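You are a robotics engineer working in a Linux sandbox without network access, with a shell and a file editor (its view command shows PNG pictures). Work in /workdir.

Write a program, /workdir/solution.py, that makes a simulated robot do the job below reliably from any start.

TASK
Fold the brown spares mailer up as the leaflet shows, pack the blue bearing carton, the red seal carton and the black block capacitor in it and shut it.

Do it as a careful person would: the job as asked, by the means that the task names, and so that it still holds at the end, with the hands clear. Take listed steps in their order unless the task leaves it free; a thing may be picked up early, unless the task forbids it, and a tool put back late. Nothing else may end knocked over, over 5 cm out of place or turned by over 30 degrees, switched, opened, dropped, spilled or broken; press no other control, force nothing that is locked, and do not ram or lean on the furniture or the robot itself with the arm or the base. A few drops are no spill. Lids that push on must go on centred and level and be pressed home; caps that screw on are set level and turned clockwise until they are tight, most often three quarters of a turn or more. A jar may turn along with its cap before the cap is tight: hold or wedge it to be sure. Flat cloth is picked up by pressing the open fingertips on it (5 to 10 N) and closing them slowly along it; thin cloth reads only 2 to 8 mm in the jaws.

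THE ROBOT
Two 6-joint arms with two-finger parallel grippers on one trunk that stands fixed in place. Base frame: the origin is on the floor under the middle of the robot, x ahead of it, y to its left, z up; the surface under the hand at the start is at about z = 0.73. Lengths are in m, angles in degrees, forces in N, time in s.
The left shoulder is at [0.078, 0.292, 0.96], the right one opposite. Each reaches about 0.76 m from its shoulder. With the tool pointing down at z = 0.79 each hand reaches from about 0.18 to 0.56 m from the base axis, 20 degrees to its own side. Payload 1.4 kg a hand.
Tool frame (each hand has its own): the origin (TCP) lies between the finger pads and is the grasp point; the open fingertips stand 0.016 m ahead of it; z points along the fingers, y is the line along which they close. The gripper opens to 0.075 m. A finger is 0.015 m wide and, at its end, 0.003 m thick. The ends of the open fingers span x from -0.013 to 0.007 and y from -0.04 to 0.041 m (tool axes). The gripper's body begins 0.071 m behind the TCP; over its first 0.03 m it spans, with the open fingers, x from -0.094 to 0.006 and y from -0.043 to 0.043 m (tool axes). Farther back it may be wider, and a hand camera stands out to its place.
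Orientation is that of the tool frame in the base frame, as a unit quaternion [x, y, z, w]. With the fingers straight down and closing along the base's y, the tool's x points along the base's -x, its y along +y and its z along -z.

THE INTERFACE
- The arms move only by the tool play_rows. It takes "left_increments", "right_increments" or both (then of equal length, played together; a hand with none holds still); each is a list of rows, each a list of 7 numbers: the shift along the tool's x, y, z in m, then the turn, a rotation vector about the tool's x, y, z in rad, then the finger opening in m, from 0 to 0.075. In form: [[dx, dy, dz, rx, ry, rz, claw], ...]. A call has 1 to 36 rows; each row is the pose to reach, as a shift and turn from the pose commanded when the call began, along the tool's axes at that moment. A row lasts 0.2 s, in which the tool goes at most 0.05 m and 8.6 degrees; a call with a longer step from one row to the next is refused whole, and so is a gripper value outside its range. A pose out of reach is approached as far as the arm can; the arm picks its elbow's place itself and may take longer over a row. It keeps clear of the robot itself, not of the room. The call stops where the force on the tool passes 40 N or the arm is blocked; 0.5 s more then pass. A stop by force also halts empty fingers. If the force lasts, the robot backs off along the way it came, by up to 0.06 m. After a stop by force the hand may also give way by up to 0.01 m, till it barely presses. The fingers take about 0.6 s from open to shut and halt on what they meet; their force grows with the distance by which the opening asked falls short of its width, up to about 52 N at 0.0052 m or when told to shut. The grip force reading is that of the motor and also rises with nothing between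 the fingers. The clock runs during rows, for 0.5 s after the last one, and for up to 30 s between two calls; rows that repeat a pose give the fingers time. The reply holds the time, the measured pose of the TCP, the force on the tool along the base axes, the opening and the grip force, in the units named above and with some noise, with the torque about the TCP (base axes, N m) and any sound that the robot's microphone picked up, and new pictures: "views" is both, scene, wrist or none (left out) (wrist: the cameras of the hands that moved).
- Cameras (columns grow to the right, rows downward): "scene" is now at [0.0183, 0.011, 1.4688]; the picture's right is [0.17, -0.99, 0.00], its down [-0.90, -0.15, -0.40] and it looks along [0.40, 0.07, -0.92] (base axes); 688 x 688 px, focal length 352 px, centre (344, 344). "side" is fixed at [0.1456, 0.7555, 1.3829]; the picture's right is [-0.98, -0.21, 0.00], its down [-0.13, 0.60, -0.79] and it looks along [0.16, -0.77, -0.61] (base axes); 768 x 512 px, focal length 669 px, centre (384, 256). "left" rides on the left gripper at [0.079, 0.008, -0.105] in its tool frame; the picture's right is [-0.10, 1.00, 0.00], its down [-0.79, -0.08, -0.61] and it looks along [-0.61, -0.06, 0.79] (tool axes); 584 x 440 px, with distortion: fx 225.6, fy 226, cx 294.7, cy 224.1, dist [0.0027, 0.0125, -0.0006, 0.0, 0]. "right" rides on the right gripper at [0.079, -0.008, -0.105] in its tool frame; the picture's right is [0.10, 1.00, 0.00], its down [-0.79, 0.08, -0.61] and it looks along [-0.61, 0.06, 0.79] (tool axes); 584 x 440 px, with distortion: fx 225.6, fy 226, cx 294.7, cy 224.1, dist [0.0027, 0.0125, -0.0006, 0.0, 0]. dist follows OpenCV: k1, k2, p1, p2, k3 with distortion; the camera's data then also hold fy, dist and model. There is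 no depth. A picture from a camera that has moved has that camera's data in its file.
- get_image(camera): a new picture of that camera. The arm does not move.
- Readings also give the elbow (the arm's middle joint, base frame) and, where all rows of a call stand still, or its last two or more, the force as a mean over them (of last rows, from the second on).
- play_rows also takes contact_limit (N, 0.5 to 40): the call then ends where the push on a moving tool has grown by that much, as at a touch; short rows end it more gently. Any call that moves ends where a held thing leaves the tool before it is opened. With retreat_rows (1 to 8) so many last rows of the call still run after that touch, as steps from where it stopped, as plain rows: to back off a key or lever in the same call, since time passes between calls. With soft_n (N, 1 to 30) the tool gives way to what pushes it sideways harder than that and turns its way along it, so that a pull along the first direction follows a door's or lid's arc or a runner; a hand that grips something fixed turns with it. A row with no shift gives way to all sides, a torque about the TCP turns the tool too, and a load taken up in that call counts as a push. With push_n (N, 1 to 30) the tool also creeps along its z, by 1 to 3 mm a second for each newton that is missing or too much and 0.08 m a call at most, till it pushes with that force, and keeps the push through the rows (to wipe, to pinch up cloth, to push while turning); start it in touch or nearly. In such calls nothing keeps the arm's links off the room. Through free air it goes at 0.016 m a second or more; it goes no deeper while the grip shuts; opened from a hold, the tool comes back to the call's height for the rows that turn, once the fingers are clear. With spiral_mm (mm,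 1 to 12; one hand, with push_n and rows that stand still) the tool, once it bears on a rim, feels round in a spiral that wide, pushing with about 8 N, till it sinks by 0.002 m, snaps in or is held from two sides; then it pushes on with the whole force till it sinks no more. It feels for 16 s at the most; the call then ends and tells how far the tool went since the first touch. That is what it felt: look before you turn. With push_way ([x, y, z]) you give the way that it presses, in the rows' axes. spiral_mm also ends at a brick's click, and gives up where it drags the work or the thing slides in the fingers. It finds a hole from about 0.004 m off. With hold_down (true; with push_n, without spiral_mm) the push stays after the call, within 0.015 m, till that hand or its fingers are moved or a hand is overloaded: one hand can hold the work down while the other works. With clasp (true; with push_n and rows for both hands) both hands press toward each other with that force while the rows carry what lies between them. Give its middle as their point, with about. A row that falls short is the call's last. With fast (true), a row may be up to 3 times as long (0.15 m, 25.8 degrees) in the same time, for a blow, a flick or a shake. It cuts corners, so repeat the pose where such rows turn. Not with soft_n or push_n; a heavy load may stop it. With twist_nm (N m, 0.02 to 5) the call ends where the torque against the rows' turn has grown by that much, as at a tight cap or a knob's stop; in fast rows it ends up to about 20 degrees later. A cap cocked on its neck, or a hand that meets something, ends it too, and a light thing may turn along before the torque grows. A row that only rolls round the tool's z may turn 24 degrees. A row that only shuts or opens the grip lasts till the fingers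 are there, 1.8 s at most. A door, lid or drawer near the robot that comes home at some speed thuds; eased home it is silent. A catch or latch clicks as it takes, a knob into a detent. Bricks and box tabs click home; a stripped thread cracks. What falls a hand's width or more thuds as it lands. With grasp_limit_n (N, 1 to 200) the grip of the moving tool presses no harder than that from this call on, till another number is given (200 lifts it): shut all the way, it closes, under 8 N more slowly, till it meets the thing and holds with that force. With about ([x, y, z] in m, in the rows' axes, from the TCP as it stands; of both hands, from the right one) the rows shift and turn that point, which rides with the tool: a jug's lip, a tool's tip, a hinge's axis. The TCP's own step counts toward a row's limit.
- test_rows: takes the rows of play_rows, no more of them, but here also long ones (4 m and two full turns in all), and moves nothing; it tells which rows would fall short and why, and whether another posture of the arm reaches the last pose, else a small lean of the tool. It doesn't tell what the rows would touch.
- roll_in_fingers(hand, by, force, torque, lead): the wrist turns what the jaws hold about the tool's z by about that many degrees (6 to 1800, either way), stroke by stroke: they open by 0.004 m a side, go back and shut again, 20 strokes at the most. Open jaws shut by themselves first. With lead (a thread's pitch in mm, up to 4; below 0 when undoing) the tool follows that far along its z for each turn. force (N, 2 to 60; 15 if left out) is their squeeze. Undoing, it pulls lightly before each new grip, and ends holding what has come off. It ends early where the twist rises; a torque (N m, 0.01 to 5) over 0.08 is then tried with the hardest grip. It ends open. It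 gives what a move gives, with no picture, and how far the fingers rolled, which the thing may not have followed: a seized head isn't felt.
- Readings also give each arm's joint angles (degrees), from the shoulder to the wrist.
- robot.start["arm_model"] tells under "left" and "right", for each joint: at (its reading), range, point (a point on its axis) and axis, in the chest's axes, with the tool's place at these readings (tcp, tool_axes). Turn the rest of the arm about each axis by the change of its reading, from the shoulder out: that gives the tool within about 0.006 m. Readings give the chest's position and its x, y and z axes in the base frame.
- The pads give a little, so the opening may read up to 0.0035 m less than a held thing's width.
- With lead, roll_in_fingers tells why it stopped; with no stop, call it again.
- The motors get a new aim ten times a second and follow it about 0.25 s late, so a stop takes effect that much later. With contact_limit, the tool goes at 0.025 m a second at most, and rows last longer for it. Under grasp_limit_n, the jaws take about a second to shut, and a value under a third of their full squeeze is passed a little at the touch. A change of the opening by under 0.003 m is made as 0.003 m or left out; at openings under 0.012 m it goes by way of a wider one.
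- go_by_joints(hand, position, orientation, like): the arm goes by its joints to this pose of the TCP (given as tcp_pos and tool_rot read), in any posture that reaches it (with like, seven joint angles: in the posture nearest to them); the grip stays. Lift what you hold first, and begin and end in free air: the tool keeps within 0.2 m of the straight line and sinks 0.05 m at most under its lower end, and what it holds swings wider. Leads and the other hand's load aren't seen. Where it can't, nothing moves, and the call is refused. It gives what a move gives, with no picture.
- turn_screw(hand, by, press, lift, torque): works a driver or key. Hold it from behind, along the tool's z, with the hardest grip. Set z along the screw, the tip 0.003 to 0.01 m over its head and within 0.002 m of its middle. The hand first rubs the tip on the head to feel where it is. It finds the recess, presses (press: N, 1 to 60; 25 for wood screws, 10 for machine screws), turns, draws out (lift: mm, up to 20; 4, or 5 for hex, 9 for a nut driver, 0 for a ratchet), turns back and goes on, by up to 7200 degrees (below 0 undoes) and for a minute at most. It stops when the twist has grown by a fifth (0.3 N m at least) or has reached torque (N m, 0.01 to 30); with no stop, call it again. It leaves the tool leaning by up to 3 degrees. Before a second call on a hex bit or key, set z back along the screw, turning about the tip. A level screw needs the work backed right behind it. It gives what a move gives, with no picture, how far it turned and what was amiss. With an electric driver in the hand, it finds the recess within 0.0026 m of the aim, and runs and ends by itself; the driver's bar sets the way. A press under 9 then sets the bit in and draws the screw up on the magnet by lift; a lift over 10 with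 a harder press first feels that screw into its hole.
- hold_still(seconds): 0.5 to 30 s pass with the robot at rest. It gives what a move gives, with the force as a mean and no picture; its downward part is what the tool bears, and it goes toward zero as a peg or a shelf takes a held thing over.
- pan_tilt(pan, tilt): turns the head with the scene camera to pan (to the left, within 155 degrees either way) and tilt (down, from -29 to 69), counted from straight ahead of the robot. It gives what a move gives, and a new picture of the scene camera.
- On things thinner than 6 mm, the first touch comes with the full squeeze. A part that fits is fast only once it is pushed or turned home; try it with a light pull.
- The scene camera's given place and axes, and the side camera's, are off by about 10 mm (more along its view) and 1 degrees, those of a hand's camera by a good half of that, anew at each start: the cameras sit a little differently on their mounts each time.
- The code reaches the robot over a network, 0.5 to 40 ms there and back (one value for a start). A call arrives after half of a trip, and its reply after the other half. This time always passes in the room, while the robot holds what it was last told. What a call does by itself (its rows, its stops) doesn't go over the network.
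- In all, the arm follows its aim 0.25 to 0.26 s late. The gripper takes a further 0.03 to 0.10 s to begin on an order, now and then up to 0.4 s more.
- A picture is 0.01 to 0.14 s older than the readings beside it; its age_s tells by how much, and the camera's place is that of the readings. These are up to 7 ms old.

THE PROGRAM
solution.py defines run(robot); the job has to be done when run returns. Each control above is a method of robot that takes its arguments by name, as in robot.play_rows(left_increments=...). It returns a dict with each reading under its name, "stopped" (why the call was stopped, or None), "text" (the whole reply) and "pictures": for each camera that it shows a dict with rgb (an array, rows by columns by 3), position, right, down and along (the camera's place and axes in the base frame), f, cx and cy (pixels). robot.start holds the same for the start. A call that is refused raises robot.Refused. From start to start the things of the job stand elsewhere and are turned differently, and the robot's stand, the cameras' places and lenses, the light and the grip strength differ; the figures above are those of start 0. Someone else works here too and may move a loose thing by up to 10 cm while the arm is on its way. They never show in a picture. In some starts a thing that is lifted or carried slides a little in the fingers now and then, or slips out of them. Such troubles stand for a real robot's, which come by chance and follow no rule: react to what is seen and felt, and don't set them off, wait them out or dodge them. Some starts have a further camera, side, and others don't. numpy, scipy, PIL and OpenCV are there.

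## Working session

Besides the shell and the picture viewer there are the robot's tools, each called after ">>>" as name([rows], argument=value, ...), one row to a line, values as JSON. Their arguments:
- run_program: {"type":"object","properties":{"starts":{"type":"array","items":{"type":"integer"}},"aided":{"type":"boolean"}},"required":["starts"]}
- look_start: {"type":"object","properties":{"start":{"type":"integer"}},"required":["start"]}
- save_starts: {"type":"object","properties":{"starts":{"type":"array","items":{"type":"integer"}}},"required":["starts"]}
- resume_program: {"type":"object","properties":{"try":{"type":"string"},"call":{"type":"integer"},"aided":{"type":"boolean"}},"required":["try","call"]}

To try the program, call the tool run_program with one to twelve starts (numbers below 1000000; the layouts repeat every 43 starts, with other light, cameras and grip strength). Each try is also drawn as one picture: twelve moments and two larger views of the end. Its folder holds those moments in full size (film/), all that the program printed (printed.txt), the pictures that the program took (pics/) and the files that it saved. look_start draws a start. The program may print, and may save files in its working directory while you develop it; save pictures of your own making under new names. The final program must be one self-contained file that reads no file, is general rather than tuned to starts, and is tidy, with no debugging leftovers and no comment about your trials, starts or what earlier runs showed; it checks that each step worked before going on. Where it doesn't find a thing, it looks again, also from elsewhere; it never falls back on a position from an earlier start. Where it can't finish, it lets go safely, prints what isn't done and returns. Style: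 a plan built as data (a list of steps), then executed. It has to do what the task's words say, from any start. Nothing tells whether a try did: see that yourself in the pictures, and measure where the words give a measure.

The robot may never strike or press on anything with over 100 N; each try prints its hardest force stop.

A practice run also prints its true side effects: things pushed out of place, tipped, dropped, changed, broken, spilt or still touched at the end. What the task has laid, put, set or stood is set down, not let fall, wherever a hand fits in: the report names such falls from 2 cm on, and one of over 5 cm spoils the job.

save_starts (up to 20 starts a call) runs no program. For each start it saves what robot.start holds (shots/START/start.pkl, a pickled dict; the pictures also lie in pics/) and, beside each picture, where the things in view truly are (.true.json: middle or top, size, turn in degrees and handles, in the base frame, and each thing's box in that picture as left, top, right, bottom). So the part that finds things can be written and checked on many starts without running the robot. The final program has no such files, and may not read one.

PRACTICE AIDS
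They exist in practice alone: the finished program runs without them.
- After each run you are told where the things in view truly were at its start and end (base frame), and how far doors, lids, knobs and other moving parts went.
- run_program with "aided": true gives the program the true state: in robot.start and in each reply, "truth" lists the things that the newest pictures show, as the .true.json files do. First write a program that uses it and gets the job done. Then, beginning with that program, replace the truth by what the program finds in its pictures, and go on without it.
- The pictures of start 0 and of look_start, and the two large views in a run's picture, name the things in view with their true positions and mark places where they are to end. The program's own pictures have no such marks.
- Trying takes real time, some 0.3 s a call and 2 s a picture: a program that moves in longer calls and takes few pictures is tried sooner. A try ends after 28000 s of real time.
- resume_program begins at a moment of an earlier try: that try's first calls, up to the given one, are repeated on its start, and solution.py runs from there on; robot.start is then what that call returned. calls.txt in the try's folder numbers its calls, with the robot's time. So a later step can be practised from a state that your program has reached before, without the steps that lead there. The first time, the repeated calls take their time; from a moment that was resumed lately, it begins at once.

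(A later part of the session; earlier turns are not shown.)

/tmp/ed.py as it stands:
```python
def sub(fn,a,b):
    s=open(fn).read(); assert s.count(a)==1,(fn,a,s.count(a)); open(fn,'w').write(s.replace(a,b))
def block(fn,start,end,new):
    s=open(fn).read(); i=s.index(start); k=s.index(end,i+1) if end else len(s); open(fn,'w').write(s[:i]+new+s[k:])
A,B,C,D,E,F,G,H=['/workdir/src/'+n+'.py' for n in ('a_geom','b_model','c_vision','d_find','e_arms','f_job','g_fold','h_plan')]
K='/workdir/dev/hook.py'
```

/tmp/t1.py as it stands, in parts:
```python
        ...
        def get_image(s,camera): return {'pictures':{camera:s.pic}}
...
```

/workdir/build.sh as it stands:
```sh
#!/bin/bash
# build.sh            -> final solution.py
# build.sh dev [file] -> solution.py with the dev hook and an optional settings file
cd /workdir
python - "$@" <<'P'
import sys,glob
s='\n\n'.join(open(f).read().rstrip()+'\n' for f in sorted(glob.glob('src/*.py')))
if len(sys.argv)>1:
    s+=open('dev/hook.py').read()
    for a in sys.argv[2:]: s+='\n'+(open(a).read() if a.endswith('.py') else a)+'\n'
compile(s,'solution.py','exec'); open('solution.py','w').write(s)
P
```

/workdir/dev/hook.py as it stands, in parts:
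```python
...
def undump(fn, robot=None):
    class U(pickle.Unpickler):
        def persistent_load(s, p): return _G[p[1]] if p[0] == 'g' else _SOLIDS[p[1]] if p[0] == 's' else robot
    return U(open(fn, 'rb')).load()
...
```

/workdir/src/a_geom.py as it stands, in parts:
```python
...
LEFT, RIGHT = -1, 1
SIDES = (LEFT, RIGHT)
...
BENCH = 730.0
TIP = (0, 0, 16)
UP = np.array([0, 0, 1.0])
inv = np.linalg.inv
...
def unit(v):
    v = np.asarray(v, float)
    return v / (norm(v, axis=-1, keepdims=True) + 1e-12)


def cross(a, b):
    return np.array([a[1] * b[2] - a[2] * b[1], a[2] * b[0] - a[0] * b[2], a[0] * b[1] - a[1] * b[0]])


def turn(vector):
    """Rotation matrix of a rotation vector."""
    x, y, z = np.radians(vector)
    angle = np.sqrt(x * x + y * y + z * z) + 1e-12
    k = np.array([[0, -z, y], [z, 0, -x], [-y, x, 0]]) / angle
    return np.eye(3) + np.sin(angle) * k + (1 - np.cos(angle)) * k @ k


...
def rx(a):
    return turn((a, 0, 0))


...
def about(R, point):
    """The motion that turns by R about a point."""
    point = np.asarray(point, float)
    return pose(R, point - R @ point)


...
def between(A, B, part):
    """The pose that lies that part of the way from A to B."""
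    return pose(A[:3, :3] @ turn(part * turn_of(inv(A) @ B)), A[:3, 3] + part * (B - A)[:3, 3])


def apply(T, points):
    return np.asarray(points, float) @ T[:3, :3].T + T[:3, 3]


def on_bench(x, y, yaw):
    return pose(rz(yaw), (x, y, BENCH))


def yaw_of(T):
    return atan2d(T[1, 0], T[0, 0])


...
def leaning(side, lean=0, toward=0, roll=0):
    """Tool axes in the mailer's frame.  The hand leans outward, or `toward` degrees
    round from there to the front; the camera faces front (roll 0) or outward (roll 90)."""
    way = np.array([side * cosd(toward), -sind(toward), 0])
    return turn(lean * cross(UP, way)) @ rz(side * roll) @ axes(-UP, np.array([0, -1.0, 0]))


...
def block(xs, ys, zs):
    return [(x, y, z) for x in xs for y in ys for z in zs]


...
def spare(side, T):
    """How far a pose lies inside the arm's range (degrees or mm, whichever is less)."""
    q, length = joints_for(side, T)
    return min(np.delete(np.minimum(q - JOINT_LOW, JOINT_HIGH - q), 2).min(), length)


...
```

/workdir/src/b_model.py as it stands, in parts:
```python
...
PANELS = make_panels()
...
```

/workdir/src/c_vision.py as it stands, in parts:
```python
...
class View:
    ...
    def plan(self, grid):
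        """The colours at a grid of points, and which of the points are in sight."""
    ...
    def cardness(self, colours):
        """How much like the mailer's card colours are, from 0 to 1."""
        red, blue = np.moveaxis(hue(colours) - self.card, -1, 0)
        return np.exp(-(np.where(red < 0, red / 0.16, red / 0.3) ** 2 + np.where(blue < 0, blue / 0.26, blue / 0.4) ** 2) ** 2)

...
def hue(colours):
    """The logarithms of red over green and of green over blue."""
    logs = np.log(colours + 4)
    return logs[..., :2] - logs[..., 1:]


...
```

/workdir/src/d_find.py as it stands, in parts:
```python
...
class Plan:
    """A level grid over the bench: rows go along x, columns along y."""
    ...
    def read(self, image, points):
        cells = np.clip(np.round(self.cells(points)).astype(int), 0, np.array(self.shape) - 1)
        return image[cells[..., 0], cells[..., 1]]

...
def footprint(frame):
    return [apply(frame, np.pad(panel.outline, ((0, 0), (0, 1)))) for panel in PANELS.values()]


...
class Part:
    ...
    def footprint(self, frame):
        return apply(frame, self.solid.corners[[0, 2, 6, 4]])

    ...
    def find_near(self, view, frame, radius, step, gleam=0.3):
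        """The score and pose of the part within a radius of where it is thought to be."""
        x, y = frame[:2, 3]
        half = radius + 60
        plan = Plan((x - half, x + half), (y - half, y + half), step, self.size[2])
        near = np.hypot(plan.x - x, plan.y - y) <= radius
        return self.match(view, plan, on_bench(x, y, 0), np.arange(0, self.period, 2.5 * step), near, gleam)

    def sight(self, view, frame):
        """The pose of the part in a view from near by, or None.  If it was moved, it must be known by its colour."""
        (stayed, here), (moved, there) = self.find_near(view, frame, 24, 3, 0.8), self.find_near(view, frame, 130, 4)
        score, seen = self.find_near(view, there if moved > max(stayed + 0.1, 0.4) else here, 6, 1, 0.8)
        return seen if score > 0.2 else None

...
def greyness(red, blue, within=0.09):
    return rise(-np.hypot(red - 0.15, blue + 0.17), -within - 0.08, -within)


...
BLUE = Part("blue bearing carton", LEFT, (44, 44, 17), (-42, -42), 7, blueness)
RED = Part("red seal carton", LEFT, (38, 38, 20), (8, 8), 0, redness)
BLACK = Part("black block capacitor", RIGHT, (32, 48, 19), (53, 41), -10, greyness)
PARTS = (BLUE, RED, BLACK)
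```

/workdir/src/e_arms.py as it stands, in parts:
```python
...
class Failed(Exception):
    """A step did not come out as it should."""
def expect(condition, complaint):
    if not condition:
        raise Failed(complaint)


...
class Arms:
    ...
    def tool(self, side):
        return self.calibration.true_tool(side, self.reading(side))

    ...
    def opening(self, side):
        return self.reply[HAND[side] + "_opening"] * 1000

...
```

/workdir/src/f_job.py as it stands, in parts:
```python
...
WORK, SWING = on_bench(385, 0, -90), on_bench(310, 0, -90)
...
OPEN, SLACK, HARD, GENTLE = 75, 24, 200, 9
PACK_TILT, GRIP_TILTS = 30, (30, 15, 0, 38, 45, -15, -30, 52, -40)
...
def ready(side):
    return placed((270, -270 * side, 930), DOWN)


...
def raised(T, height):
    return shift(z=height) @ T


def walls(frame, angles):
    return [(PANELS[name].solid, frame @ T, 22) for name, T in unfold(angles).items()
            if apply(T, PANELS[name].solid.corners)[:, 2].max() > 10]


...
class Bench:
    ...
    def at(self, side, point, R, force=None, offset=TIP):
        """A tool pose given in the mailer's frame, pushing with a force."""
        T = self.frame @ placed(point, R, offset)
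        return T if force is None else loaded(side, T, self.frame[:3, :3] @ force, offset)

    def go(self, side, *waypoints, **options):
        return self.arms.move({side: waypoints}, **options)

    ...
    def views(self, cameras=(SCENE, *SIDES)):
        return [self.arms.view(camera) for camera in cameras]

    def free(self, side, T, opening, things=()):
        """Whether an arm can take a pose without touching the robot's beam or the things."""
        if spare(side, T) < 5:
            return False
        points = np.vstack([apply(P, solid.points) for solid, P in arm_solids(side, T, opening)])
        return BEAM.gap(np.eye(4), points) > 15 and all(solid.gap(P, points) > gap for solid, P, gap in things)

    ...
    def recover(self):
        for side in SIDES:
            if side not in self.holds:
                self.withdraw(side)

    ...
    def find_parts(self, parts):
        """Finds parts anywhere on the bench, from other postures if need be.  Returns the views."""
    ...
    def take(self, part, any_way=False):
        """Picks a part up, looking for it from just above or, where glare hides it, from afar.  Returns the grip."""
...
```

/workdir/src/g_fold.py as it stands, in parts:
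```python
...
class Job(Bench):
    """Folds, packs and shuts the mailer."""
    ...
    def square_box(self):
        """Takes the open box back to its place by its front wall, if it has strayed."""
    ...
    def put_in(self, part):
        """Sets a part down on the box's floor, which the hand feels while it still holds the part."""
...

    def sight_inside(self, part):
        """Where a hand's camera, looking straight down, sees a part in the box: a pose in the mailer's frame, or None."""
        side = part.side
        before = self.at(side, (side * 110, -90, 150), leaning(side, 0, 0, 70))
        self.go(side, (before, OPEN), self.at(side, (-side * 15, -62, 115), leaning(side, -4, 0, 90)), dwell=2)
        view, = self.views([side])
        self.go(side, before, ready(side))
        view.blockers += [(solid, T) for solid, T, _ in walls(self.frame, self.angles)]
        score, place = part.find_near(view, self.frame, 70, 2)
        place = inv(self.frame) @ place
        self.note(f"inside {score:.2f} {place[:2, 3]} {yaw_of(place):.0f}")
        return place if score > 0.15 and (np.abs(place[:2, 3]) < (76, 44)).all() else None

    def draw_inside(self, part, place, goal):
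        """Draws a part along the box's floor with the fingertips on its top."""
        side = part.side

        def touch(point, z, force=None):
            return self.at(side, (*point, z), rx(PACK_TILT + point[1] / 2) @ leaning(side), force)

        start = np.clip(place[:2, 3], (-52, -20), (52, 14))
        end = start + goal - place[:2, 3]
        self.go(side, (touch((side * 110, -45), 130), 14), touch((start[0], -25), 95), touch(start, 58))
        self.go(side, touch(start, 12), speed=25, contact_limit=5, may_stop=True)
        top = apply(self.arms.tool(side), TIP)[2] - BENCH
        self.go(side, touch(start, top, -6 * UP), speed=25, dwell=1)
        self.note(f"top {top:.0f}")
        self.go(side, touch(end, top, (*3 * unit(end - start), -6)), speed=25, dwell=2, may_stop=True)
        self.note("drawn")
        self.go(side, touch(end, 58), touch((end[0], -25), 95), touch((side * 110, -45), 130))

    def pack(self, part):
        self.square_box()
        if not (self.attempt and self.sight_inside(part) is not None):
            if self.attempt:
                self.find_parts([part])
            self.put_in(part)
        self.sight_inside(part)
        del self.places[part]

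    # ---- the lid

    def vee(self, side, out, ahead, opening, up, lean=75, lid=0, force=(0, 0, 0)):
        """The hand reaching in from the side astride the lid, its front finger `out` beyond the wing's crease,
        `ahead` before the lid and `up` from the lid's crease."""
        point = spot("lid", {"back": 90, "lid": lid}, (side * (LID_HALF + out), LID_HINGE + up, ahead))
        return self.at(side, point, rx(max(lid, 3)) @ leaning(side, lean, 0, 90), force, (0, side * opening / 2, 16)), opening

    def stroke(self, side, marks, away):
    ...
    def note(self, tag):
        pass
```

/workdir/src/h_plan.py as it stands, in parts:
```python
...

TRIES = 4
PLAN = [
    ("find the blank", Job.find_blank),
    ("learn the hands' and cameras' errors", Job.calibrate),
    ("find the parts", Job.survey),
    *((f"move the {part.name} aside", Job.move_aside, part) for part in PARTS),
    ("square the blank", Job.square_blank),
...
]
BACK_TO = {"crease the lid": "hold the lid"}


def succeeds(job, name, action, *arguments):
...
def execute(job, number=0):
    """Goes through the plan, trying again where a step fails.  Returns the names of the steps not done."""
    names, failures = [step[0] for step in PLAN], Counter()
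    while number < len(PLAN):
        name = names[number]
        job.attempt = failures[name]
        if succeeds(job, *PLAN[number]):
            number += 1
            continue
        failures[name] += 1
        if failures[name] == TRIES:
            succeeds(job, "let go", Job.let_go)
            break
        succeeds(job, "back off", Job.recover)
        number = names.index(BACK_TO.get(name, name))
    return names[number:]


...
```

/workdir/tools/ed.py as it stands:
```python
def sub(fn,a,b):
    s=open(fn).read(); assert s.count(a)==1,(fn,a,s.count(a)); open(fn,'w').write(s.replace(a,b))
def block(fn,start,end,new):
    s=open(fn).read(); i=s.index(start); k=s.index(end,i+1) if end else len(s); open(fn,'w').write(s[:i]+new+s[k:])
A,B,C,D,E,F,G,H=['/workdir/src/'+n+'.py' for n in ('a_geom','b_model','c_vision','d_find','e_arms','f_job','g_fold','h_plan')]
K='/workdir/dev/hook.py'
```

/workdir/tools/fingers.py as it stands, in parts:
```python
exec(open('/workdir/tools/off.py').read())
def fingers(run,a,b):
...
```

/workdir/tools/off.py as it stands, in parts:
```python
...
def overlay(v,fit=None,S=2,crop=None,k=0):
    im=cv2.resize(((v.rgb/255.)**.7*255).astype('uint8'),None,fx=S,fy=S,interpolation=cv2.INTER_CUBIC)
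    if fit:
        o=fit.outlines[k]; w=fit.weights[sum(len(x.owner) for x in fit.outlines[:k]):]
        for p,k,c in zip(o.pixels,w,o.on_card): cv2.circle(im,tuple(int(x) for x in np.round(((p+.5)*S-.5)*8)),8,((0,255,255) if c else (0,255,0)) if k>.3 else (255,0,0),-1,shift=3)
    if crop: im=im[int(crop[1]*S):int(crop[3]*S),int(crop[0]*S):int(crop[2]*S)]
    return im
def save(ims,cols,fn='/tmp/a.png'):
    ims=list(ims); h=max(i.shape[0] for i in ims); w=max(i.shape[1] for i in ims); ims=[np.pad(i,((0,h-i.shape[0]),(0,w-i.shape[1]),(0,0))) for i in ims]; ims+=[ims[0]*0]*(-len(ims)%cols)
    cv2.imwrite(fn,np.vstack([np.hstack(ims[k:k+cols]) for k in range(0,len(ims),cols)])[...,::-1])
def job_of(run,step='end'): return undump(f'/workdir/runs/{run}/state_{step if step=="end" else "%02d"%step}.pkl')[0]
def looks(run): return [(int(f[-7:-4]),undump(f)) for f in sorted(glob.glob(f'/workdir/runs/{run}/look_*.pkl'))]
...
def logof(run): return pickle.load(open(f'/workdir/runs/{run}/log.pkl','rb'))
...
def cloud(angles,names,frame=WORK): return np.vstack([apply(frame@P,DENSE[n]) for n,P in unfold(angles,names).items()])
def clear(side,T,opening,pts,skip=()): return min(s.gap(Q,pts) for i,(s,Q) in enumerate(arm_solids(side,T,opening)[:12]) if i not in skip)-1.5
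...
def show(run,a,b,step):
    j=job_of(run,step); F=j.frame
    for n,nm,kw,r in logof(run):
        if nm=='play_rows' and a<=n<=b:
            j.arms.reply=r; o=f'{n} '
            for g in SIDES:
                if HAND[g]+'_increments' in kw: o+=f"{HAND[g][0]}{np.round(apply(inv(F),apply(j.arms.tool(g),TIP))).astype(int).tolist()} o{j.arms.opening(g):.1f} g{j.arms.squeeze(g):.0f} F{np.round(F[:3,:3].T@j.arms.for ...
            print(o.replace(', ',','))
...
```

View /tmp/a.png

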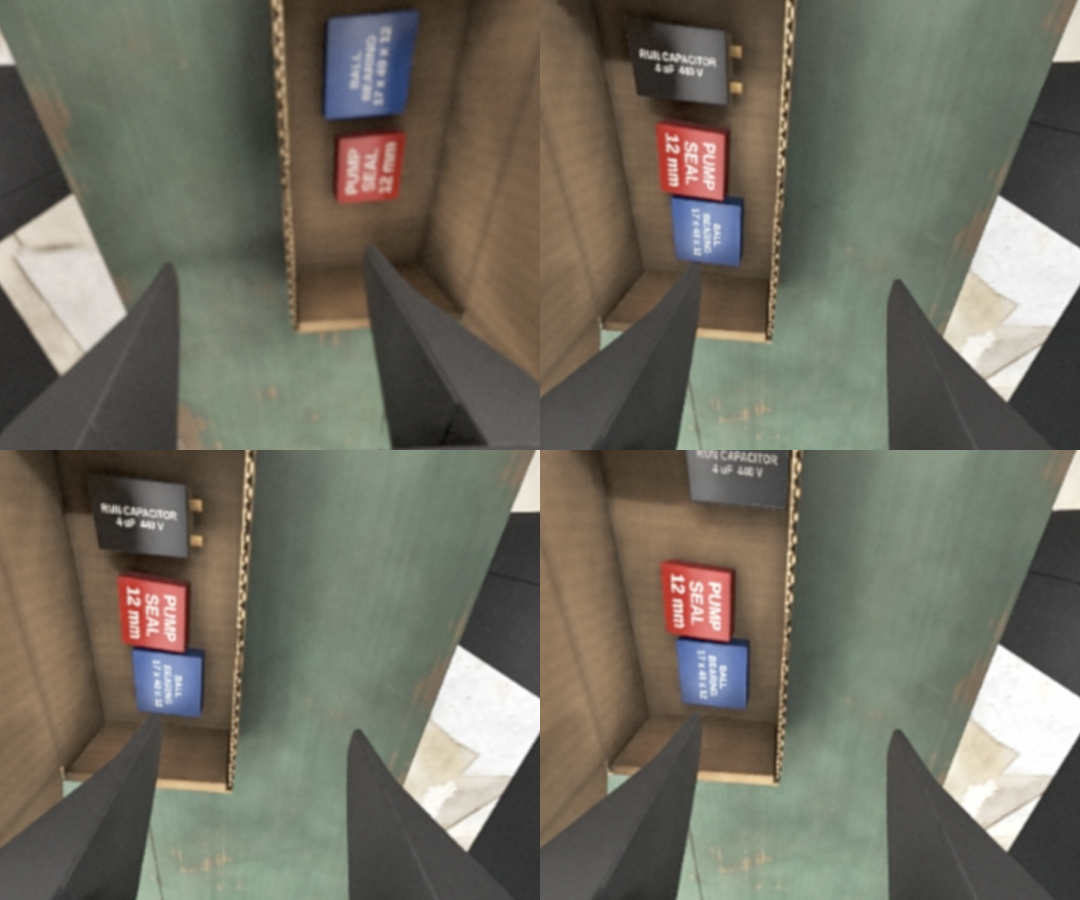

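```bash
cd /workdir; cat > /tmp/t.py <<'E'
exec(open('/workdir/tools/off.py').read())
L=[(n,l) for n,l in looks('117_start108') if l['caller']=='sight_inside']
ims=[]
for n,l in L[3:]:
    v=l['views'][0]; v.blockers+=[(s,T) for s,T,_ in walls(l['frame'],l['angles'])]
    x,y=l['frame'][:2,3]; plan=Plan((x-70,x+70),(y-110,y+110),1,19)
    c,sh=v.plan(plan.grid); h=np.moveaxis(hue(c)-v.bench,-1,0)
    g=lambda a: np.repeat((np.clip(a,0,1)*255).astype('uint8')[...,None],3,-1)
    ims+=[((c/255)**.7*255).astype('uint8'),g(sh),g(greyness(*h)),g(v.cardness(c))]
    print(v.bench*100,v.card*100,[ (np.round(hue(c[i,j])*100),np.round(c[i,j])) for i,j in ((80,55),(60,60),(100,130),(110,80),(45,40))])
save([cv2.resize(i,None,fx=1.3,fy=1.3) for i in ims],4)
E
python /tmp/t.py
```

```text
[-14.   17.3] [15.  31.3] [(array([14., 13.], dtype=float32), array([22., 18., 15.], dtype=float32)), (array([1., 2.], dtype=float32), array([162., 160., 156.], dtype=float32)), (array([25., 35.], dtype=float32), array([95., 73., 50.], dtype=float32)), (array([24., 26.], dtype=float32), array([67., 51., 39.], dtype=float32)), (array([21., 38.], dtype=float32), array([43., 34., 22.], dtype=float32))]
[-14.   17.3] [15.  31.3] [(array([28., 34.], dtype=float32), array([66., 49., 34.], dtype=float32)), (array([30., 31.], dtype=float32), array([77., 56., 40.], dtype=float32)), (array([24., 33.], dtype=float32), array([93., 72., 51.], dtype=float32)), (array([22., 30.], dtype=float32), array([57., 45., 32.], dtype=float32)), (array([3., 3.], dtype=float32), array([76., 74., 71.], dtype=float32))]
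```

View /tmp/a.png

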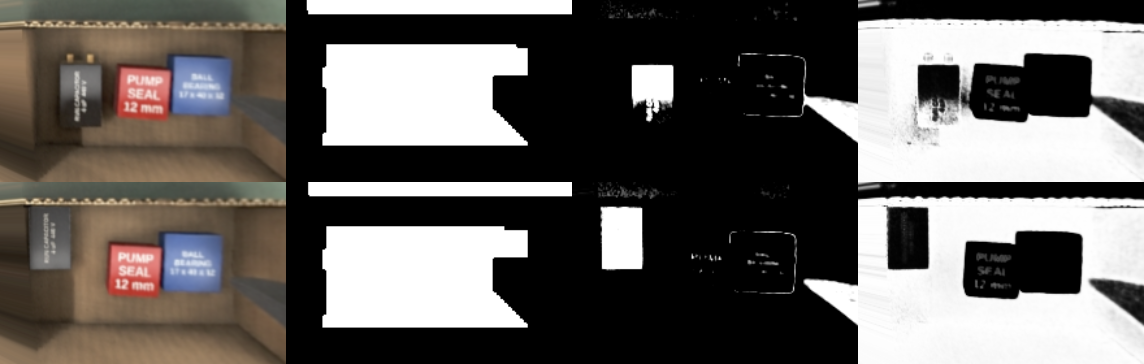

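```bash
cd /workdir; cat > /tmp/t.py <<'E'
exec(open('/workdir/tools/off.py').read())
j=job_of('116_start108',19); j.frame=WORK
A={**j.angles,('wing',LEFT):-2,('wing',RIGHT):-2,'lid':0,'back':89,'tuck':2}
pts=cloud(A,[n for n in PANELS if n!='base'])
for side in SIDES:
  for x,y,z,tilt in ((-15,-62,115,0),(-15,-35,115,0),(-15,-25,115,0),(-15,-15,100,6),(-15,-25,100,0),(-25,-25,95,0)):
    T=j.at(side,(side*x,y,z),rx(tilt)@leaning(side,-4,0,90)); B=j.at(side,(side*110,-70,150),leaning(side,0,0,70))
    print(side,(x,y,z,tilt),'clear',round(min(clear(side,between(B,T,s),75,pts) for s in (0,.3,.6,1))),'spare',round(spare(side,T)),j.free(side,T,75),'cam',apply(inv(WORK)@T,(79,-8*side,-105)))
E
python /tmp/t.py
```

```text
-1 (-15, -62, 115, 0) clear 24 spare 19 True cam [-55.4 -54.  241.2]
-1 (-15, -35, 115, 0) clear 20 spare 15 True cam [-55.4 -27.  241.2]
-1 (-15, -25, 115, 0) clear 13 spare 14 True cam [-55.4 -17.  241.2]
-1 (-15, -15, 100, 6) clear 11 spare 23 True cam [-55.4 -20.2 226.4]
-1 (-15, -25, 100, 0) clear 13 spare 17 True cam [-55.4 -17.  226.2]
-1 (-25, -25, 95, 0) clear 13 spare 15 True cam [-45.4 -17.  221.2]
1 (-15, -62, 115, 0) clear 24 spare 19 True cam [ 55.4 -54.  241.2]
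1 (-15, -35, 115, 0) clear 20 spare 15 True cam [ 55.4 -27.  241.2]
1 (-15, -25, 115, 0) clear 13 spare 14 True cam [ 55.4 -17.  241.2]
1 (-15, -15, 100, 6) clear 11 spare 23 True cam [ 55.4 -20.2 226.4]
1 (-15, -25, 100, 0) clear 13 spare 17 True cam [ 55.4 -17.  226.2]
1 (-25, -25, 95, 0) clear 13 spare 15 True cam [ 45.4 -17.  221.2]
```

```bash
cd /workdir; cat > /tmp/e.py <<'E'
exec(open('/workdir/tools/ed.py').read())
block(G,'    def sight_inside(self, part):','    # ---- the lid','''    def sight_inside(self, part):
        """Where a hand's camera, looking straight down, sees a part in the box: a pose in the mailer's frame, or None."""
        side = part.side
        before = self.at(side, (side * 110, -70, 150), leaning(side, 0, 0, 70))
        self.go(side, (before, OPEN), self.at(side, (-side * 15, -32, 110), leaning(side, -4, 0, 90)), dwell=2)
        view, = self.views([side])
        self.go(side, before, ready(side))
        colours, shown = view.plan(apply(self.frame, np.mgrid[-80:81:4, -48:49:4, 0:1].T[0]))
        view.card = np.median(hue(colours[shown]), axis=0)
        score, place = part.find_near(view, self.frame, 75, 2, 0.8 * (part is BLACK))
        place = inv(self.frame) @ place
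        self.note(f"inside {score:.2f} {place[:2, 3]} {yaw_of(place):.0f}")
        return place if score > 0.15 and (np.abs(place[:2, 3]) < (78, 46)).all() else None

    def draw_inside(self, part, place):
        """Draws a part along the box's floor to its slot, with the fingertips on its top."""
        side = part.side

        def touch(point, z, force=None):
            return self.at(side, (*point, z), rx(PACK_TILT + point[1] / 2) @ leaning(side), force)

        start = np.clip(place[:2, 3], (-56, -20), (56, 14))
        end = start + (part.slots[1], 0) - place[:2, 3]
        self.go(side, (touch((side * 110, -45), 130), 14), touch((start[0], -25), 95), touch(start, 58))
        self.go(side, touch(start, 12), speed=25, contact_limit=5, may_stop=True)
        top = apply(self.arms.tool(side), TIP)[2] - BENCH
        self.go(side, touch(start, top, -4 * UP), speed=25, dwell=1)
        self.note(f"top {top:.0f}")
        self.go(side, touch(end, top, (*2.5 * unit(end - start), -4)), speed=25, dwell=2, may_stop=True)
        self.note("drawn")
        self.go(side, self.arms.tool(side), touch(end, 58), touch((end[0], -25), 95), touch((side * 110, -45), 130), ready(side))

    def pack(self, part):
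        """Puts a part into the box, unless it has fallen in, and sees that it lies clear of the lid's flaps."""
        self.square_box()
        place = self.sight_inside(part) if self.attempt else None
        if place is None:
            if self.attempt:
                self.find_parts([part])
            self.put_in(part)
            place = self.sight_inside(part)
        expect(place is not None, f"the {part.name} is not to be seen in the box")
        corners = part.footprint(place)[:, :2]
        if not ((corners > (-73, -44)) & (corners < (71, 70))).all() and self.attempt < 6:
            self.draw_inside(part, place)
            raise Failed(f"the {part.name} lay in the way of the lid's flaps")
        del self.places[part]

''')
sub(D,'(38, 38, 20), (8, 8)','(38, 38, 20), (9, 5)')
sub(H,'TRIES = 4\n','')
sub(H,'''BACK_TO = {"crease the lid": "hold the lid"}
''','''TRIES = {step[0]: 9 if step[1] in (Job.move_aside, Job.pack) else 4 for step in PLAN}
BACK_TO = {"crease the lid": "hold the lid"}
''')
sub(H,'failures[name] == TRIES:','failures[name] == TRIES[name]:')
E
python /tmp/e.py; grep -n "^def apply" -A3 src/a_geom.py; cat > dev/x.py <<'E'
def tp(job,part):
    job.arms.robot.get_image(camera='left' if part.side==LEFT else 'right'); T=job.arms.robot.truth; t=T[part.name]; m=T['m']
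    P=inv(on_bench(m['centre'][0]*1e3,m['centre'][1]*1e3,m['yaw']))@on_bench(t['centre'][0]*1e3,t['centre'][1]*1e3,t['yaw'])
    print('   true',part.name[:5],P[:2,3],round(yaw_of(P)),'z',round(t['centre'][2]*1e3-730),t.get('tilt'),'box',np.round(np.array(m['centre'][:2])*1e3),m['yaw'])
_si=Job.sight_inside
def _sit(job,part):
    p=_si(job,part); tp(job,part); return p
Job.sight_inside=_sit
def topple(job,part):
    """dev: stands a part on its side"""
    side=part.side; place=job.places[part]
    grip=job.take(part); T=place@grip
    c=apply(place,(0,0,part.size[2]/2)); ax=T[:3,1]; h=part.size[1]/2
    Q=about(turn(ANG*ax),c)
    job.go(side,raised(T,40)); job.go(side,raised(Q@T,40),spin=30)
    job.go(side,raised(Q@T,h-part.size[2]/2-2),speed=20,contact_limit=4,may_stop=True)
    job.go(side,OPEN); job.go(side,raised(job.arms.tool(side),70),ready(side)); tp(job,part)
E
cat > dev/y.py <<'E'
PLAN[19:19]=[]
def EXTRA(job):
    job.stepno=19; job.attempt=0
    BLUE.slots=(-56,-62); BLACK.slots=(58,66)
    for part,slots in ((BLUE,(-42,-42)),(RED,RED.slots),(BLACK,(53,41))):
        job.square_box(); job.put_in(part); part.slots=slots; job.attempt=1
        for k in range(3):
            if succeeds(job,'pack',Job.pack,part): break
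        job.attempt=0
E
./build.sh dev "NOTES=lambda i: i>18" "STOP=19" dev/x.py dev/y.py; python - <<'E'
exec(open('/workdir/tools/off.py').read())
for r in (108,112,119,120,127): print(r,undump(f'/workdir/runs/116_start{r}/state_19.pkl')[1])
E
```

```text
106:def apply(T, points):
107-    return np.asarray(points, float) @ T[:3, :3].T + T[:3, 3]
108-
109-
108 314
112 368
119 341
120 322
127 312
```

>>> resume_program(try="116_start108", call=314, aided=true)

```text
start 108: the program ran to its end; ended at 542 s after 102 calls; force stops 0; side effects: none; picture: runs/118_start108/film.png
truly, at the start (base frame, m): brown spares mailer middle [0.32, 0.029, 0.731], turned -118.0 degrees; blue bearing carton middle [0.294, 0.389, 0.738], turned 175.0 degrees; brown spares mailer inside top [0.323, 0.027, 0.733], turned -118.0 degrees; red seal carton middle [0.549, 0.314, 0.74], turned 79.0 degrees; black block capacitor middle [0.476, -0.25, 0.739], turned -111.0 degrees; brown spares mailer right outer wall middle [0.26, -0.081, 0.731], turned to -0.0 degrees (shut 90.0, open 0.0); brown spares mailer right front ear middle [0.195, -0.031, 0.731], turned to -0.0 degrees (shut 90.0, open 0.0); brown spares mailer front wall middle [0.247, 0.068, 0.731], turned to 0.0 degrees (shut 90.0, open 0.0); brown spares mailer right wall top middle [0.244, -0.112, 0.731], turned to -0.0 degrees (shut 90.0, open 0.0); brown spares mailer right back ear middle [0.338, -0.109, 0.731], turned to 0.0 degrees (shut 90.0, open 0.0); brown spares mailer back wall middle [0.393, -0.01, 0.731], turned to -0.0 degrees (shut 90.0, open 0.0); brown spares mailer right inner wall middle [0.228, -0.142, 0.731], turned to -0.0 degrees (shut 90.0, open 0.0); brown spares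 mailer left inner wall middle [0.412, 0.2, 0.731], turned to -0.0 degrees (shut 90.0, open 0.0); brown spares mailer left wall top middle [0.396, 0.17, 0.731], turned to -0.0 degrees (shut 90.0, open 0.0); brown spares mailer left front ear middle [0.301, 0.167, 0.731], turned to -0.0 degrees (shut 90.0, open 0.0); brown spares mailer left outer wall middle [0.379, 0.139, 0.731], turned to -0.0 degrees (shut 90.0, open 0.0)
truly, at the end (base frame, m): brown spares mailer middle [0.387, -0.013, 0.731], turned -90.0 degrees; blue bearing carton middle [0.384, 0.036, 0.741], turned 94.0 degrees; brown spares mailer inside top [0.391, -0.013, 0.733], turned -90.0 degrees; red seal carton middle [0.387, -0.017, 0.743], turned 90.0 degrees; black block capacitor middle [0.391, -0.053, 0.742], turned 180.0 degrees; brown spares mailer right lid wing middle [0.441, -0.118, 0.844], turned to 0.4 degrees (shut 90.0, open 0.0); brown spares mailer right wall top middle [0.388, -0.103, 0.795], turned to 80.9 degrees (shut 90.0, open 0.0); brown spares mailer left lid wing middle [0.44, 0.092, 0.844], turned to -1.0 degrees (shut 90.0, open 0.0); brown spares mailer left wall top middle [0.387, 0.077, 0.795], turned to 79.6 degrees (shut 90.0, open 0.0); brown spares mailer right outer wall middle [0.388, -0.107, 0.763], turned to 89.6 degrees (shut 90.0, open 0.0); brown spares mailer right inner wall middle [0.388, -0.099, 0.765], turned to 98.4 degrees (shut 90.0, open 0.0); brown spares mailer left outer wall middle [0.387, 0.08, 0.763], turned to 89.6 degrees (shut 90.0, open 0.0); brown spares mailer left inner wall middle [0.387, 0.073, 0.765], turned to 99.6 degrees (shut 90.0, open 0.0); brown spares mailer tuck flap middle [0.442, -0.013, 0.922], turned to 0.0 degrees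 (shut 90.0, open 0.0); brown spares mailer front wall middle [0.336, -0.013, 0.763], turned to 90.5 degrees (shut 90.0, open 0.0); brown spares mailer lid middle [0.44, -0.013, 0.844], turned to -0.5 degrees (shut 90.0, open 0.0)
truly, parts that move: brown spares mailer right outer wall turns from 90 (shut) to 0 (open) degrees: -0 at the start, -0 to 89.6 on the way, 89.6 at the end; brown spares mailer right front ear turns from 90 (shut) to 0 (open) degrees: -0 at the start, -0 to 89.5 on the way, 89.5 at the end; brown spares mailer front wall turns from 90 (shut) to 0 (open) degrees: 0 at the start, 0 to 90.5 on the way, 90.5 at the end; brown spares mailer right wall top turns from 90 (shut) to 0 (open) degrees: -0 at the start, -0 to 80.9 on the way, 80.9 at the end; brown spares mailer right back ear turns from 90 (shut) to 0 (open) degrees: 0 at the start, 0 to 0 on the way, 0 at the end; brown spares mailer back wall turns from 90 (shut) to 0 (open) degrees: -0 at the start, -0 to 89.5 on the way, 89.5 at the end; brown spares mailer right inner wall turns from 90 (shut) to 0 (open) degrees: -0 at the start, -0 to 98.4 on the way, 98.4 at the end; brown spares mailer left inner wall turns from 90 (shut) to 0 (open) degrees: -0 at the start, -0 to 99.7 on the way, 99.6 at the end
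resume 117_start108/state_19.pkl 19
   [336] inside 0.59 [-47.1  -1.1] 95:  r24.9[0,0,0]
   true blue  [-49.   -2.1] -176 z 11 0 box [383.   6.] -96.0
   [372] inside 0.55 [ 5. -1.] 90:  r24.9[0,0,0]
   true red s [ 5.  -0.9] 180 z 13 0 box [389.  -5.] -91.0
   [395] inside 0.43 [55.  -0.4] -176:  
   true black [58.  3.] -91 z 12 0 box [387. -13.] -90.0
   [402] top 26:  r13.6[1,0,1]
   [404] drawn:  r13.9[1,0,2]
pack: the black block capacitor lay in the way of the lid's flaps
   [412] inside 0.36 [43.1  3.8] 178:  
   true black [40.  4.] -90 z 12 0 box [387. -13.] -90.0
```

```bash
cd /workdir; python - <<'E'
s=open('dev/x.py').read()
s=s[:s.index('def topple')]+'''def topple(job,part):
    global GRIP_TILTS
    side=part.side; place=job.places[part]; keep=GRIP_TILTS; GRIP_TILTS=(48,)
    grip=job.take(part,True); GRIP_TILTS=keep; place=job.places[part]; T=place@grip
    c=apply(place,(0,0,part.size[2]/2)); ax=unit(cross(T[:3,2],-UP)); h=(part.size[0]+part.size[1]-job.arms.opening(side))/2
    Q=about(turn(82*ax),c)
    job.go(side,raised(T,40)); job.go(side,raised(Q@T,40),spin=30)
    job.go(side,raised(Q@T,h-part.size[2]/2-2),speed=20,contact_limit=4,may_stop=True)
    job.go(side,OPEN); job.go(side,raised(job.arms.tool(side),70),ready(side)); job.arms.robot.get_image(camera='scene'); tp(job,part)
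'''
open('dev/x.py','w').write(s)
E
cat > dev/y.py <<'E'
def EXTRA(job):
    job.stepno=19; job.attempt=0
    for part in PARTS:
        succeeds(job,'topple',topple,part); job.attempt=1
        for k in range(4):
            if succeeds(job,'pack',Job.pack,part): break
            job.recover()
        job.attempt=0
    print(execute(job,22) if 0 else '')
E
./build.sh dev "NOTES=lambda i: i>18" "STOP=19" dev/x.py dev/y.py
```

```text
(no output)
```

>>> resume_program(try="116_start108", call=314, aided=true)

```text
start 108: the program ran to its end; ended at 706 s after 216 calls; force stops 0; side effects: none; picture: runs/119_start108/film.png
truly, at the start (base frame, m): brown spares mailer middle [0.32, 0.029, 0.731], turned -118.0 degrees; blue bearing carton middle [0.294, 0.389, 0.738], turned 175.0 degrees; brown spares mailer inside top [0.323, 0.027, 0.733], turned -118.0 degrees; red seal carton middle [0.549, 0.314, 0.74], turned 79.0 degrees; black block capacitor middle [0.476, -0.25, 0.739], turned -111.0 degrees; brown spares mailer right outer wall middle [0.26, -0.081, 0.731], turned to -0.0 degrees (shut 90.0, open 0.0); brown spares mailer right front ear middle [0.195, -0.031, 0.731], turned to -0.0 degrees (shut 90.0, open 0.0); brown spares mailer front wall middle [0.247, 0.068, 0.731], turned to 0.0 degrees (shut 90.0, open 0.0); brown spares mailer right wall top middle [0.244, -0.112, 0.731], turned to -0.0 degrees (shut 90.0, open 0.0); brown spares mailer right back ear middle [0.338, -0.109, 0.731], turned to 0.0 degrees (shut 90.0, open 0.0); brown spares mailer back wall middle [0.393, -0.01, 0.731], turned to -0.0 degrees (shut 90.0, open 0.0); brown spares mailer right inner wall middle [0.228, -0.142, 0.731], turned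 to -0.0 degrees (shut 90.0, open 0.0); brown spares mailer left inner wall middle [0.412, 0.2, 0.731], turned to -0.0 degrees (shut 90.0, open 0.0); brown spares mailer left wall top middle [0.396, 0.17, 0.731], turned to -0.0 degrees (shut 90.0, open 0.0); brown spares mailer left front ear middle [0.301, 0.167, 0.731], turned to -0.0 degrees (shut 90.0, open 0.0); brown spares mailer left outer wall middle [0.379, 0.139, 0.731], turned to -0.0 degrees (shut 90.0, open 0.0)
truly, at the end (base frame, m): brown spares mailer middle [0.39, -0.005, 0.731], turned -91.0 degrees; blue bearing carton middle [0.367, 0.027, 0.751], turned 178.0 degrees; brown spares mailer inside top [0.394, -0.005, 0.733], turned -91.0 degrees; red seal carton middle [0.364, -0.012, 0.743], turned 88.0 degrees; black block capacitor middle [0.374, -0.05, 0.749], turned 180.0 degrees; brown spares mailer right lid wing middle [0.443, -0.111, 0.844], turned to -1.1 degrees (shut 90.0, open 0.0); brown spares mailer right wall top middle [0.389, -0.095, 0.795], turned to 80.8 degrees (shut 90.0, open 0.0); brown spares mailer right outer wall middle [0.389, -0.099, 0.763], turned to 89.6 degrees (shut 90.0, open 0.0); brown spares mailer right inner wall middle [0.389, -0.092, 0.765], turned to 98.4 degrees (shut 90.0, open 0.0); brown spares mailer left lid wing middle [0.445, 0.099, 0.844], turned to -1.0 degrees (shut 90.0, open 0.0); brown spares mailer tuck flap middle [0.445, -0.006, 0.922], turned to 0.2 degrees (shut 90.0, open 0.0); brown spares mailer left wall top middle [0.391, 0.085, 0.795], turned to 79.6 degrees (shut 90.0, open 0.0); large former block middle [0.32, 0.54, 0.736], turned -8.0 degrees; brown spares mailer front wall middle [0.339, -0.005, 0.763], turned to 90.0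 degrees (shut 90.0, open 0.0); brown spares mailer lid middle [0.443, -0.006, 0.844], turned to -1.3 degrees (shut 90.0, open 0.0); brown spares mailer left outer wall middle [0.391, 0.088, 0.763], turned to 89.6 degrees (shut 90.0, open 0.0)
truly, parts that move: brown spares mailer right outer wall turns from 90 (shut) to 0 (open) degrees: -0 at the start, -0 to 89.6 on the way, 89.6 at the end; brown spares mailer right front ear turns from 90 (shut) to 0 (open) degrees: -0 at the start, -0 to 89.5 on the way, 89.5 at the end; brown spares mailer front wall turns from 90 (shut) to 0 (open) degrees: 0 at the start, 0 to 91.2 on the way, 90 at the end; brown spares mailer right wall top turns from 90 (shut) to 0 (open) degrees: -0 at the start, -0 to 80.9 on the way, 80.8 at the end; brown spares mailer right back ear turns from 90 (shut) to 0 (open) degrees: 0 at the start, 0 to 89.5 on the way, 89.5 at the end; brown spares mailer back wall turns from 90 (shut) to 0 (open) degrees: -0 at the start, -0 to 91.1 on the way, 89.7 at the end; brown spares mailer right inner wall turns from 90 (shut) to 0 (open) degrees: -0 at the start, -0 to 98.4 on the way, 98.4 at the end; brown spares mailer left inner wall turns from 90 (shut) to 0 (open) degrees: -0 at the start, -0 to 99.7 on the way, 99.6 at the end
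resume 118_start108/state_19.pkl 19
   true blue  [-402.6 -104.1] -94 z 22 90 box [388.  -7.] -92.0
   [333] inside -0.11 [ -6.  -73.1] 136:  r24.9[1,0,0]
   true blue  [-402.6 -104.1] -94 z 22 90 box [388.  -7.] -92.0
   [354] inside 0.19 [-40.9  -5.6] 136:  r24.9[0,0,0]
   true blue  [-43.7  -8.5] -92 z 25 90 box [388.  -7.] -92.0
   [363] REACH left  row 10 (row 10: joint 4 at its end (1 is at the shoulder); short by 0.002 m and 7.0 degrees)
   [365] REACH left  row 1 (row 1: the arm can't take that pose from this posture; short by 0.004 m and 3.0 degrees)
   [368] REACH left  row 2 (row 2: joint 4 at its end (1 is at the shoulder); short by 0.023 m and 0.0 degrees)
   true red s [-331.   137.5] 172 z 10 0 box [388.  -7.] -92.0
   [378] inside -0.09 [-16.1 -73.2] 136:  r24.9[0,0,0]
   true red s [-331.   137.5] 172 z 10 0 box [388.  -7.] -92.0
   [399] inside 0.56 [7.  1.1] 176:  r24.9[-1,0,0]
   true red s [6.  0.2] 180 z 13 0 box [388.  -7.] -92.0
   [407] REACH right row 11 (row 11: joint 4 at its end (1 is at the shoulder); short by 0.002 m and 6.0 degrees)
   [409] REACH right row 1 (row 1: joint 4 at its end (1 is at the shoulder); short by 0.003 m and 2.0 degrees)
   [412] REACH right row 1 (row 1: joint 4 at its end (1 is at the shoulder); short by 0.01 m and 0.0 degrees)
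   true black [234.8 125.3] 3 z 16 90 box [388.  -7.] -92.0
   [422] inside 0.00 [64.3 28.6] -124: back91  
   true black [  9.6 368.4] 54 z 16 90 box [291.  54.] -143.0
pack: the black block capacitor lies where the hand cannot take it
   [465] inside -0.09 [ 17. -73.] -125:  l29.7[0,-1,0]
   true black [239.  119.2] 2 z 16 90 box [390.  -5.] -91.0
pack: the black block capacitor is not where it was seen
   [503] inside -0.09 [  8.2 -73.1] 94:  l29.5[0,0,-1]
   true black [238.  119.2] 2 z 16 90 box [390.  -6.] -91.0
   [526] inside 0.24 [ 40.8 -15.5] -171:  l29.5[0,-1,-1]
   true black [ 45.3 -15.2] -89 z 19 90 box [390.  -5.] -91.0
```

```bash
cd /workdir; cat > /tmp/t.py <<'E'
exec(open('/workdir/tools/off.py').read())
L=[(n,l) for n,l in looks('119_start108') if 466<n<520]
ims=[]
for n,l in L:
    t=l['truth'].get(BLACK.name)
    if l['caller']=='take':
        v=l['views'][0]; P=on_bench(t['centre'][0]*1e3,t['centre'][1]*1e3,t['yaw']); s,p=BLACK.find_near(v,P,24,3,0.8); q=BLACK.sight(v,P)
        print(n,l['caller'],np.round(P[:2,3]),t['yaw'],round(s,2),None if q is None else (np.round(q[:2,3]),round(yaw_of(q))))
        ims.append(overlay(v,S=.6))
    else: print(n,l['caller'])
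save(ims,3)
E
python /tmp/t.py
```

```text
470 find_parts
474 find_parts
476 take [ 505. -246.] -89.0 0.41 (array([ 509., -224.]), 165)
478 take [ 505. -246.] -89.0 0.5 (array([ 500., -225.]), 0)
480 take [ 505. -246.] -89.0 0.47 (array([ 503., -254.]), 7)
482 take [ 505. -246.] -89.0 0.45 (array([ 500., -225.]), 0)
490 locate
499 locate
501 sight_inside
508 find_parts
510 take [ 505. -246.] -89.0 0.46 (array([ 506., -224.]), 170)
512 take [ 505. -246.] -89.0 0.49 (array([ 504., -224.]), 170)
```

View /tmp/a.png

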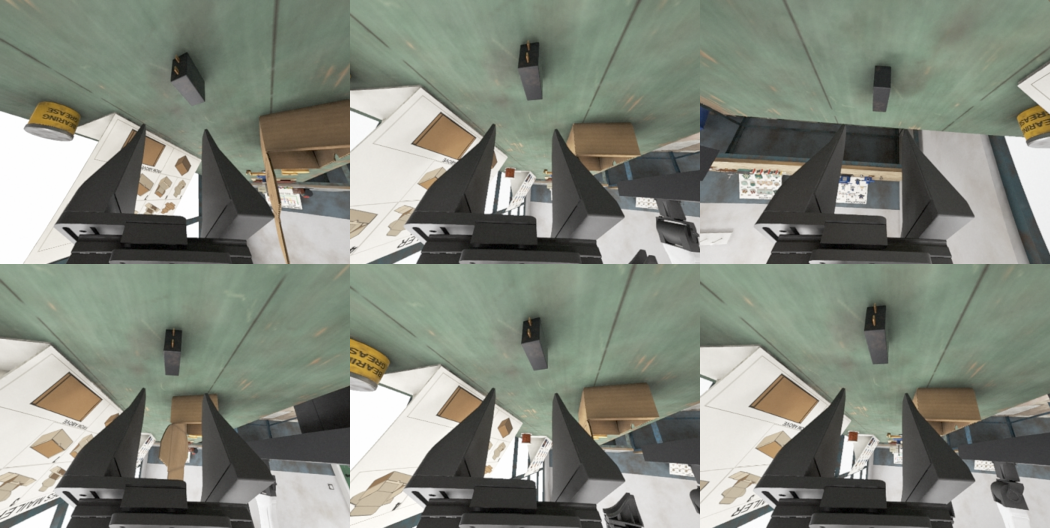

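```bash
cd /workdir; sed -i 's/return place if score > 0.15 and/return place if score > 0.08 and/' src/g_fold.py; grep -H "^7 .*FAIL" runs/{109,116}*/printed.txt | cut -c1-170; cat > /tmp/t.py <<'E'
exec(open('/workdir/tools/off.py').read())
show('116_start126',95,134,8)
E
python /tmp/t.py
```

```text
runs/109_start114/printed.txt:7 [77-111] FAIL 371,9,-92/368,6,-93 front1/11 :: raise the front wall: the front wall's edge slipped from the fingers
runs/109_start119/printed.txt:7 [123-158] FAIL 358,-4,-89/354,16,-86 front2/13 :: raise the front wall: the front wall's edge slipped from the fingers
runs/109_start119/printed.txt:7 [164-201] FAIL 358,-5,-90/353,16,-87 front16/98 :: raise the front wall: the front wall's edge slipped from the fingers
runs/116_start126/printed.txt:7 [95-134] FAIL 369,-0,-91/344,6,-92 front4/-0 :: raise the front wall: the fingers missed the front wall's edge
96 l[-71,-63,76] o75.0 g0 F[0,0,0] r[59,-79,76] o74.8 g0 F[0,0,0] 
100 r[56,-80,12] o74.8 g0 F[-1,-1,0] 
101 r[56,-80,9] o74.8 g0 F[0,-1,1] 
102 r[57,-80,8] o74.8 g0 F[0,0,0] 
103 r[57,-80,7] o74.8 g0 F[1,-2,4] 
104 r[59,-84,5] o74.8 g1 F[-1,0,15] 
105 r[61,-86,4] o75.0 g1 F[-1,1,16] 
106 r[61,-79,4] o45.6 g7 F[-1,4,13] 
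107 r[63,-91,4] o74.4 g0 F[1,-2,24] 
108 r[52,-104,8] o74.6 g1 F[0,0,1] 
110 r[71,-57,13] o74.6 g0 F[1,0,0] 
111 r[70,-53,11] o74.6 g0 F[1,0,0] 
112 r[71,-54,10] o74.6 g0 F[0,-1,0] 
113 r[71,-54,8] o74.6 g0 F[0,-1,0] 
114 r[70,-55,8] o74.6 g1 F[0,0,2] 
115 r[70,-55,7] o74.6 g0 F[2,-3,9] 
116 r[74,-59,4] o74.6 g0 F[0,0,20] 
117 r[75,-59,4] o74.6 g0 F[2,-1,23] 
118 r[73,-56,5] o16.4 g6 F[1,2,19] 
119 r[72,-55,9] o0.6 g0 F[0,0,0] 
120 r[71,-57,13] o75.0 g0 F[0,1,-1] 
121 r[70,-54,11] o75.0 g0 F[-1,1,0] 
122 r[70,-55,10] o75.0 g0 F[1,-1,0] 
123 r[70,-55,9] o75.0 g0 F[0,0,2] 
124 r[70,-54,7] o75.0 g0 F[0,-1,2] 
125 r[70,-55,6] o75.0 g0 F[3,-3,8] 
126 r[74,-59,4] o75.0 g0 F[0,0,19] 
127 r[75,-59,3] o75.0 g0 F[0,0,20] 
128 r[73,-54,3] o40.2 g6 F[1,3,18] 
129 r[76,-68,3] o74.8 g0 F[2,-2,26] 
130 r[73,-65,9] o75.0 g0 F[0,0,0] 
131 r[71,-59,13] o75.0 g0 F[0,0,1] 
```

```bash
cd /workdir; cat > /tmp/t.py <<'E'
exec(open('/workdir/tools/off.py').read())
for n,nm,kw,r in logof('116_start126'):
    if 105<=n<=111:
        inc=kw.get('right_increments')
        print(n,nm,len(inc) if inc else '',np.round(np.array(inc[-1])*1e3,0) if inc else kw,np.round(np.array(r['right_tcp_pos'])*1e3),r['right_joint angles'],r['stopped'],[ (k,v) for k,v in r.items() if 'reach' in k])
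E
python /tmp/t.py
```

```text
105 play_rows 3 [  6.   6.   0. -20.  23.  21.  75.] [251. -57. 748.] [46.1, 23.7, 0.0, 139.6, -3.9, 69.6, -40.4] None []
106 play_rows 1 [-0.  0.  0.  0.  0. -0.  0.] [258. -57. 748.] [46.0, 24.0, 0.0, 139.2, -4.6, 71.0, -40.5] None []
107 play_rows 1 [-0.  0.  0.  0.  0. -0. 75.] [246. -58. 748.] [46.1, 23.6, 0.0, 139.3, -2.5, 68.8, -39.7] None []
108 play_rows 4 [-42.   2.   1.  70. -99. -79.  75.] [232. -47. 753.] [50.4, 22.1, 0.0, 140.5, -4.2, 71.6, -35.5] None [('right hand out of reach, approached as far as the arm can', "row 4 (row 4: the arm would meet the robot's body; short by 0.005 m and 1.0 degrees)")]
109 go_by_joints  {'hand': 'right', 'position': [0.2324, -0.0472, 0.7526], 'orientation': [-0.6829388797052772, 0.6889383427773587, 0.17998389216244493, 0.16298541345821405], 'like': [50.4, 22.1, 0.0, 140.5, -4.2, 71.6, -35.5]} [233. -47. 753.] [50.4, 22.0, 0.0, 140.6, -4.3, 71.7, -35.6] None []
110 play_rows 3 [ 15. -47. -15.  17. -30. -30.  75.] [280. -68. 757.] [40.5, 23.1, 0.0, 137.1, -0.6, 67.7, -46.3] None []
111 play_rows 2 [ 1. -4.  1. -9. -0.  5. 75.] [284. -67. 756.] [40.0, 24.0, 0.0, 136.1, -0.1, 67.5, -46.5] None []
```

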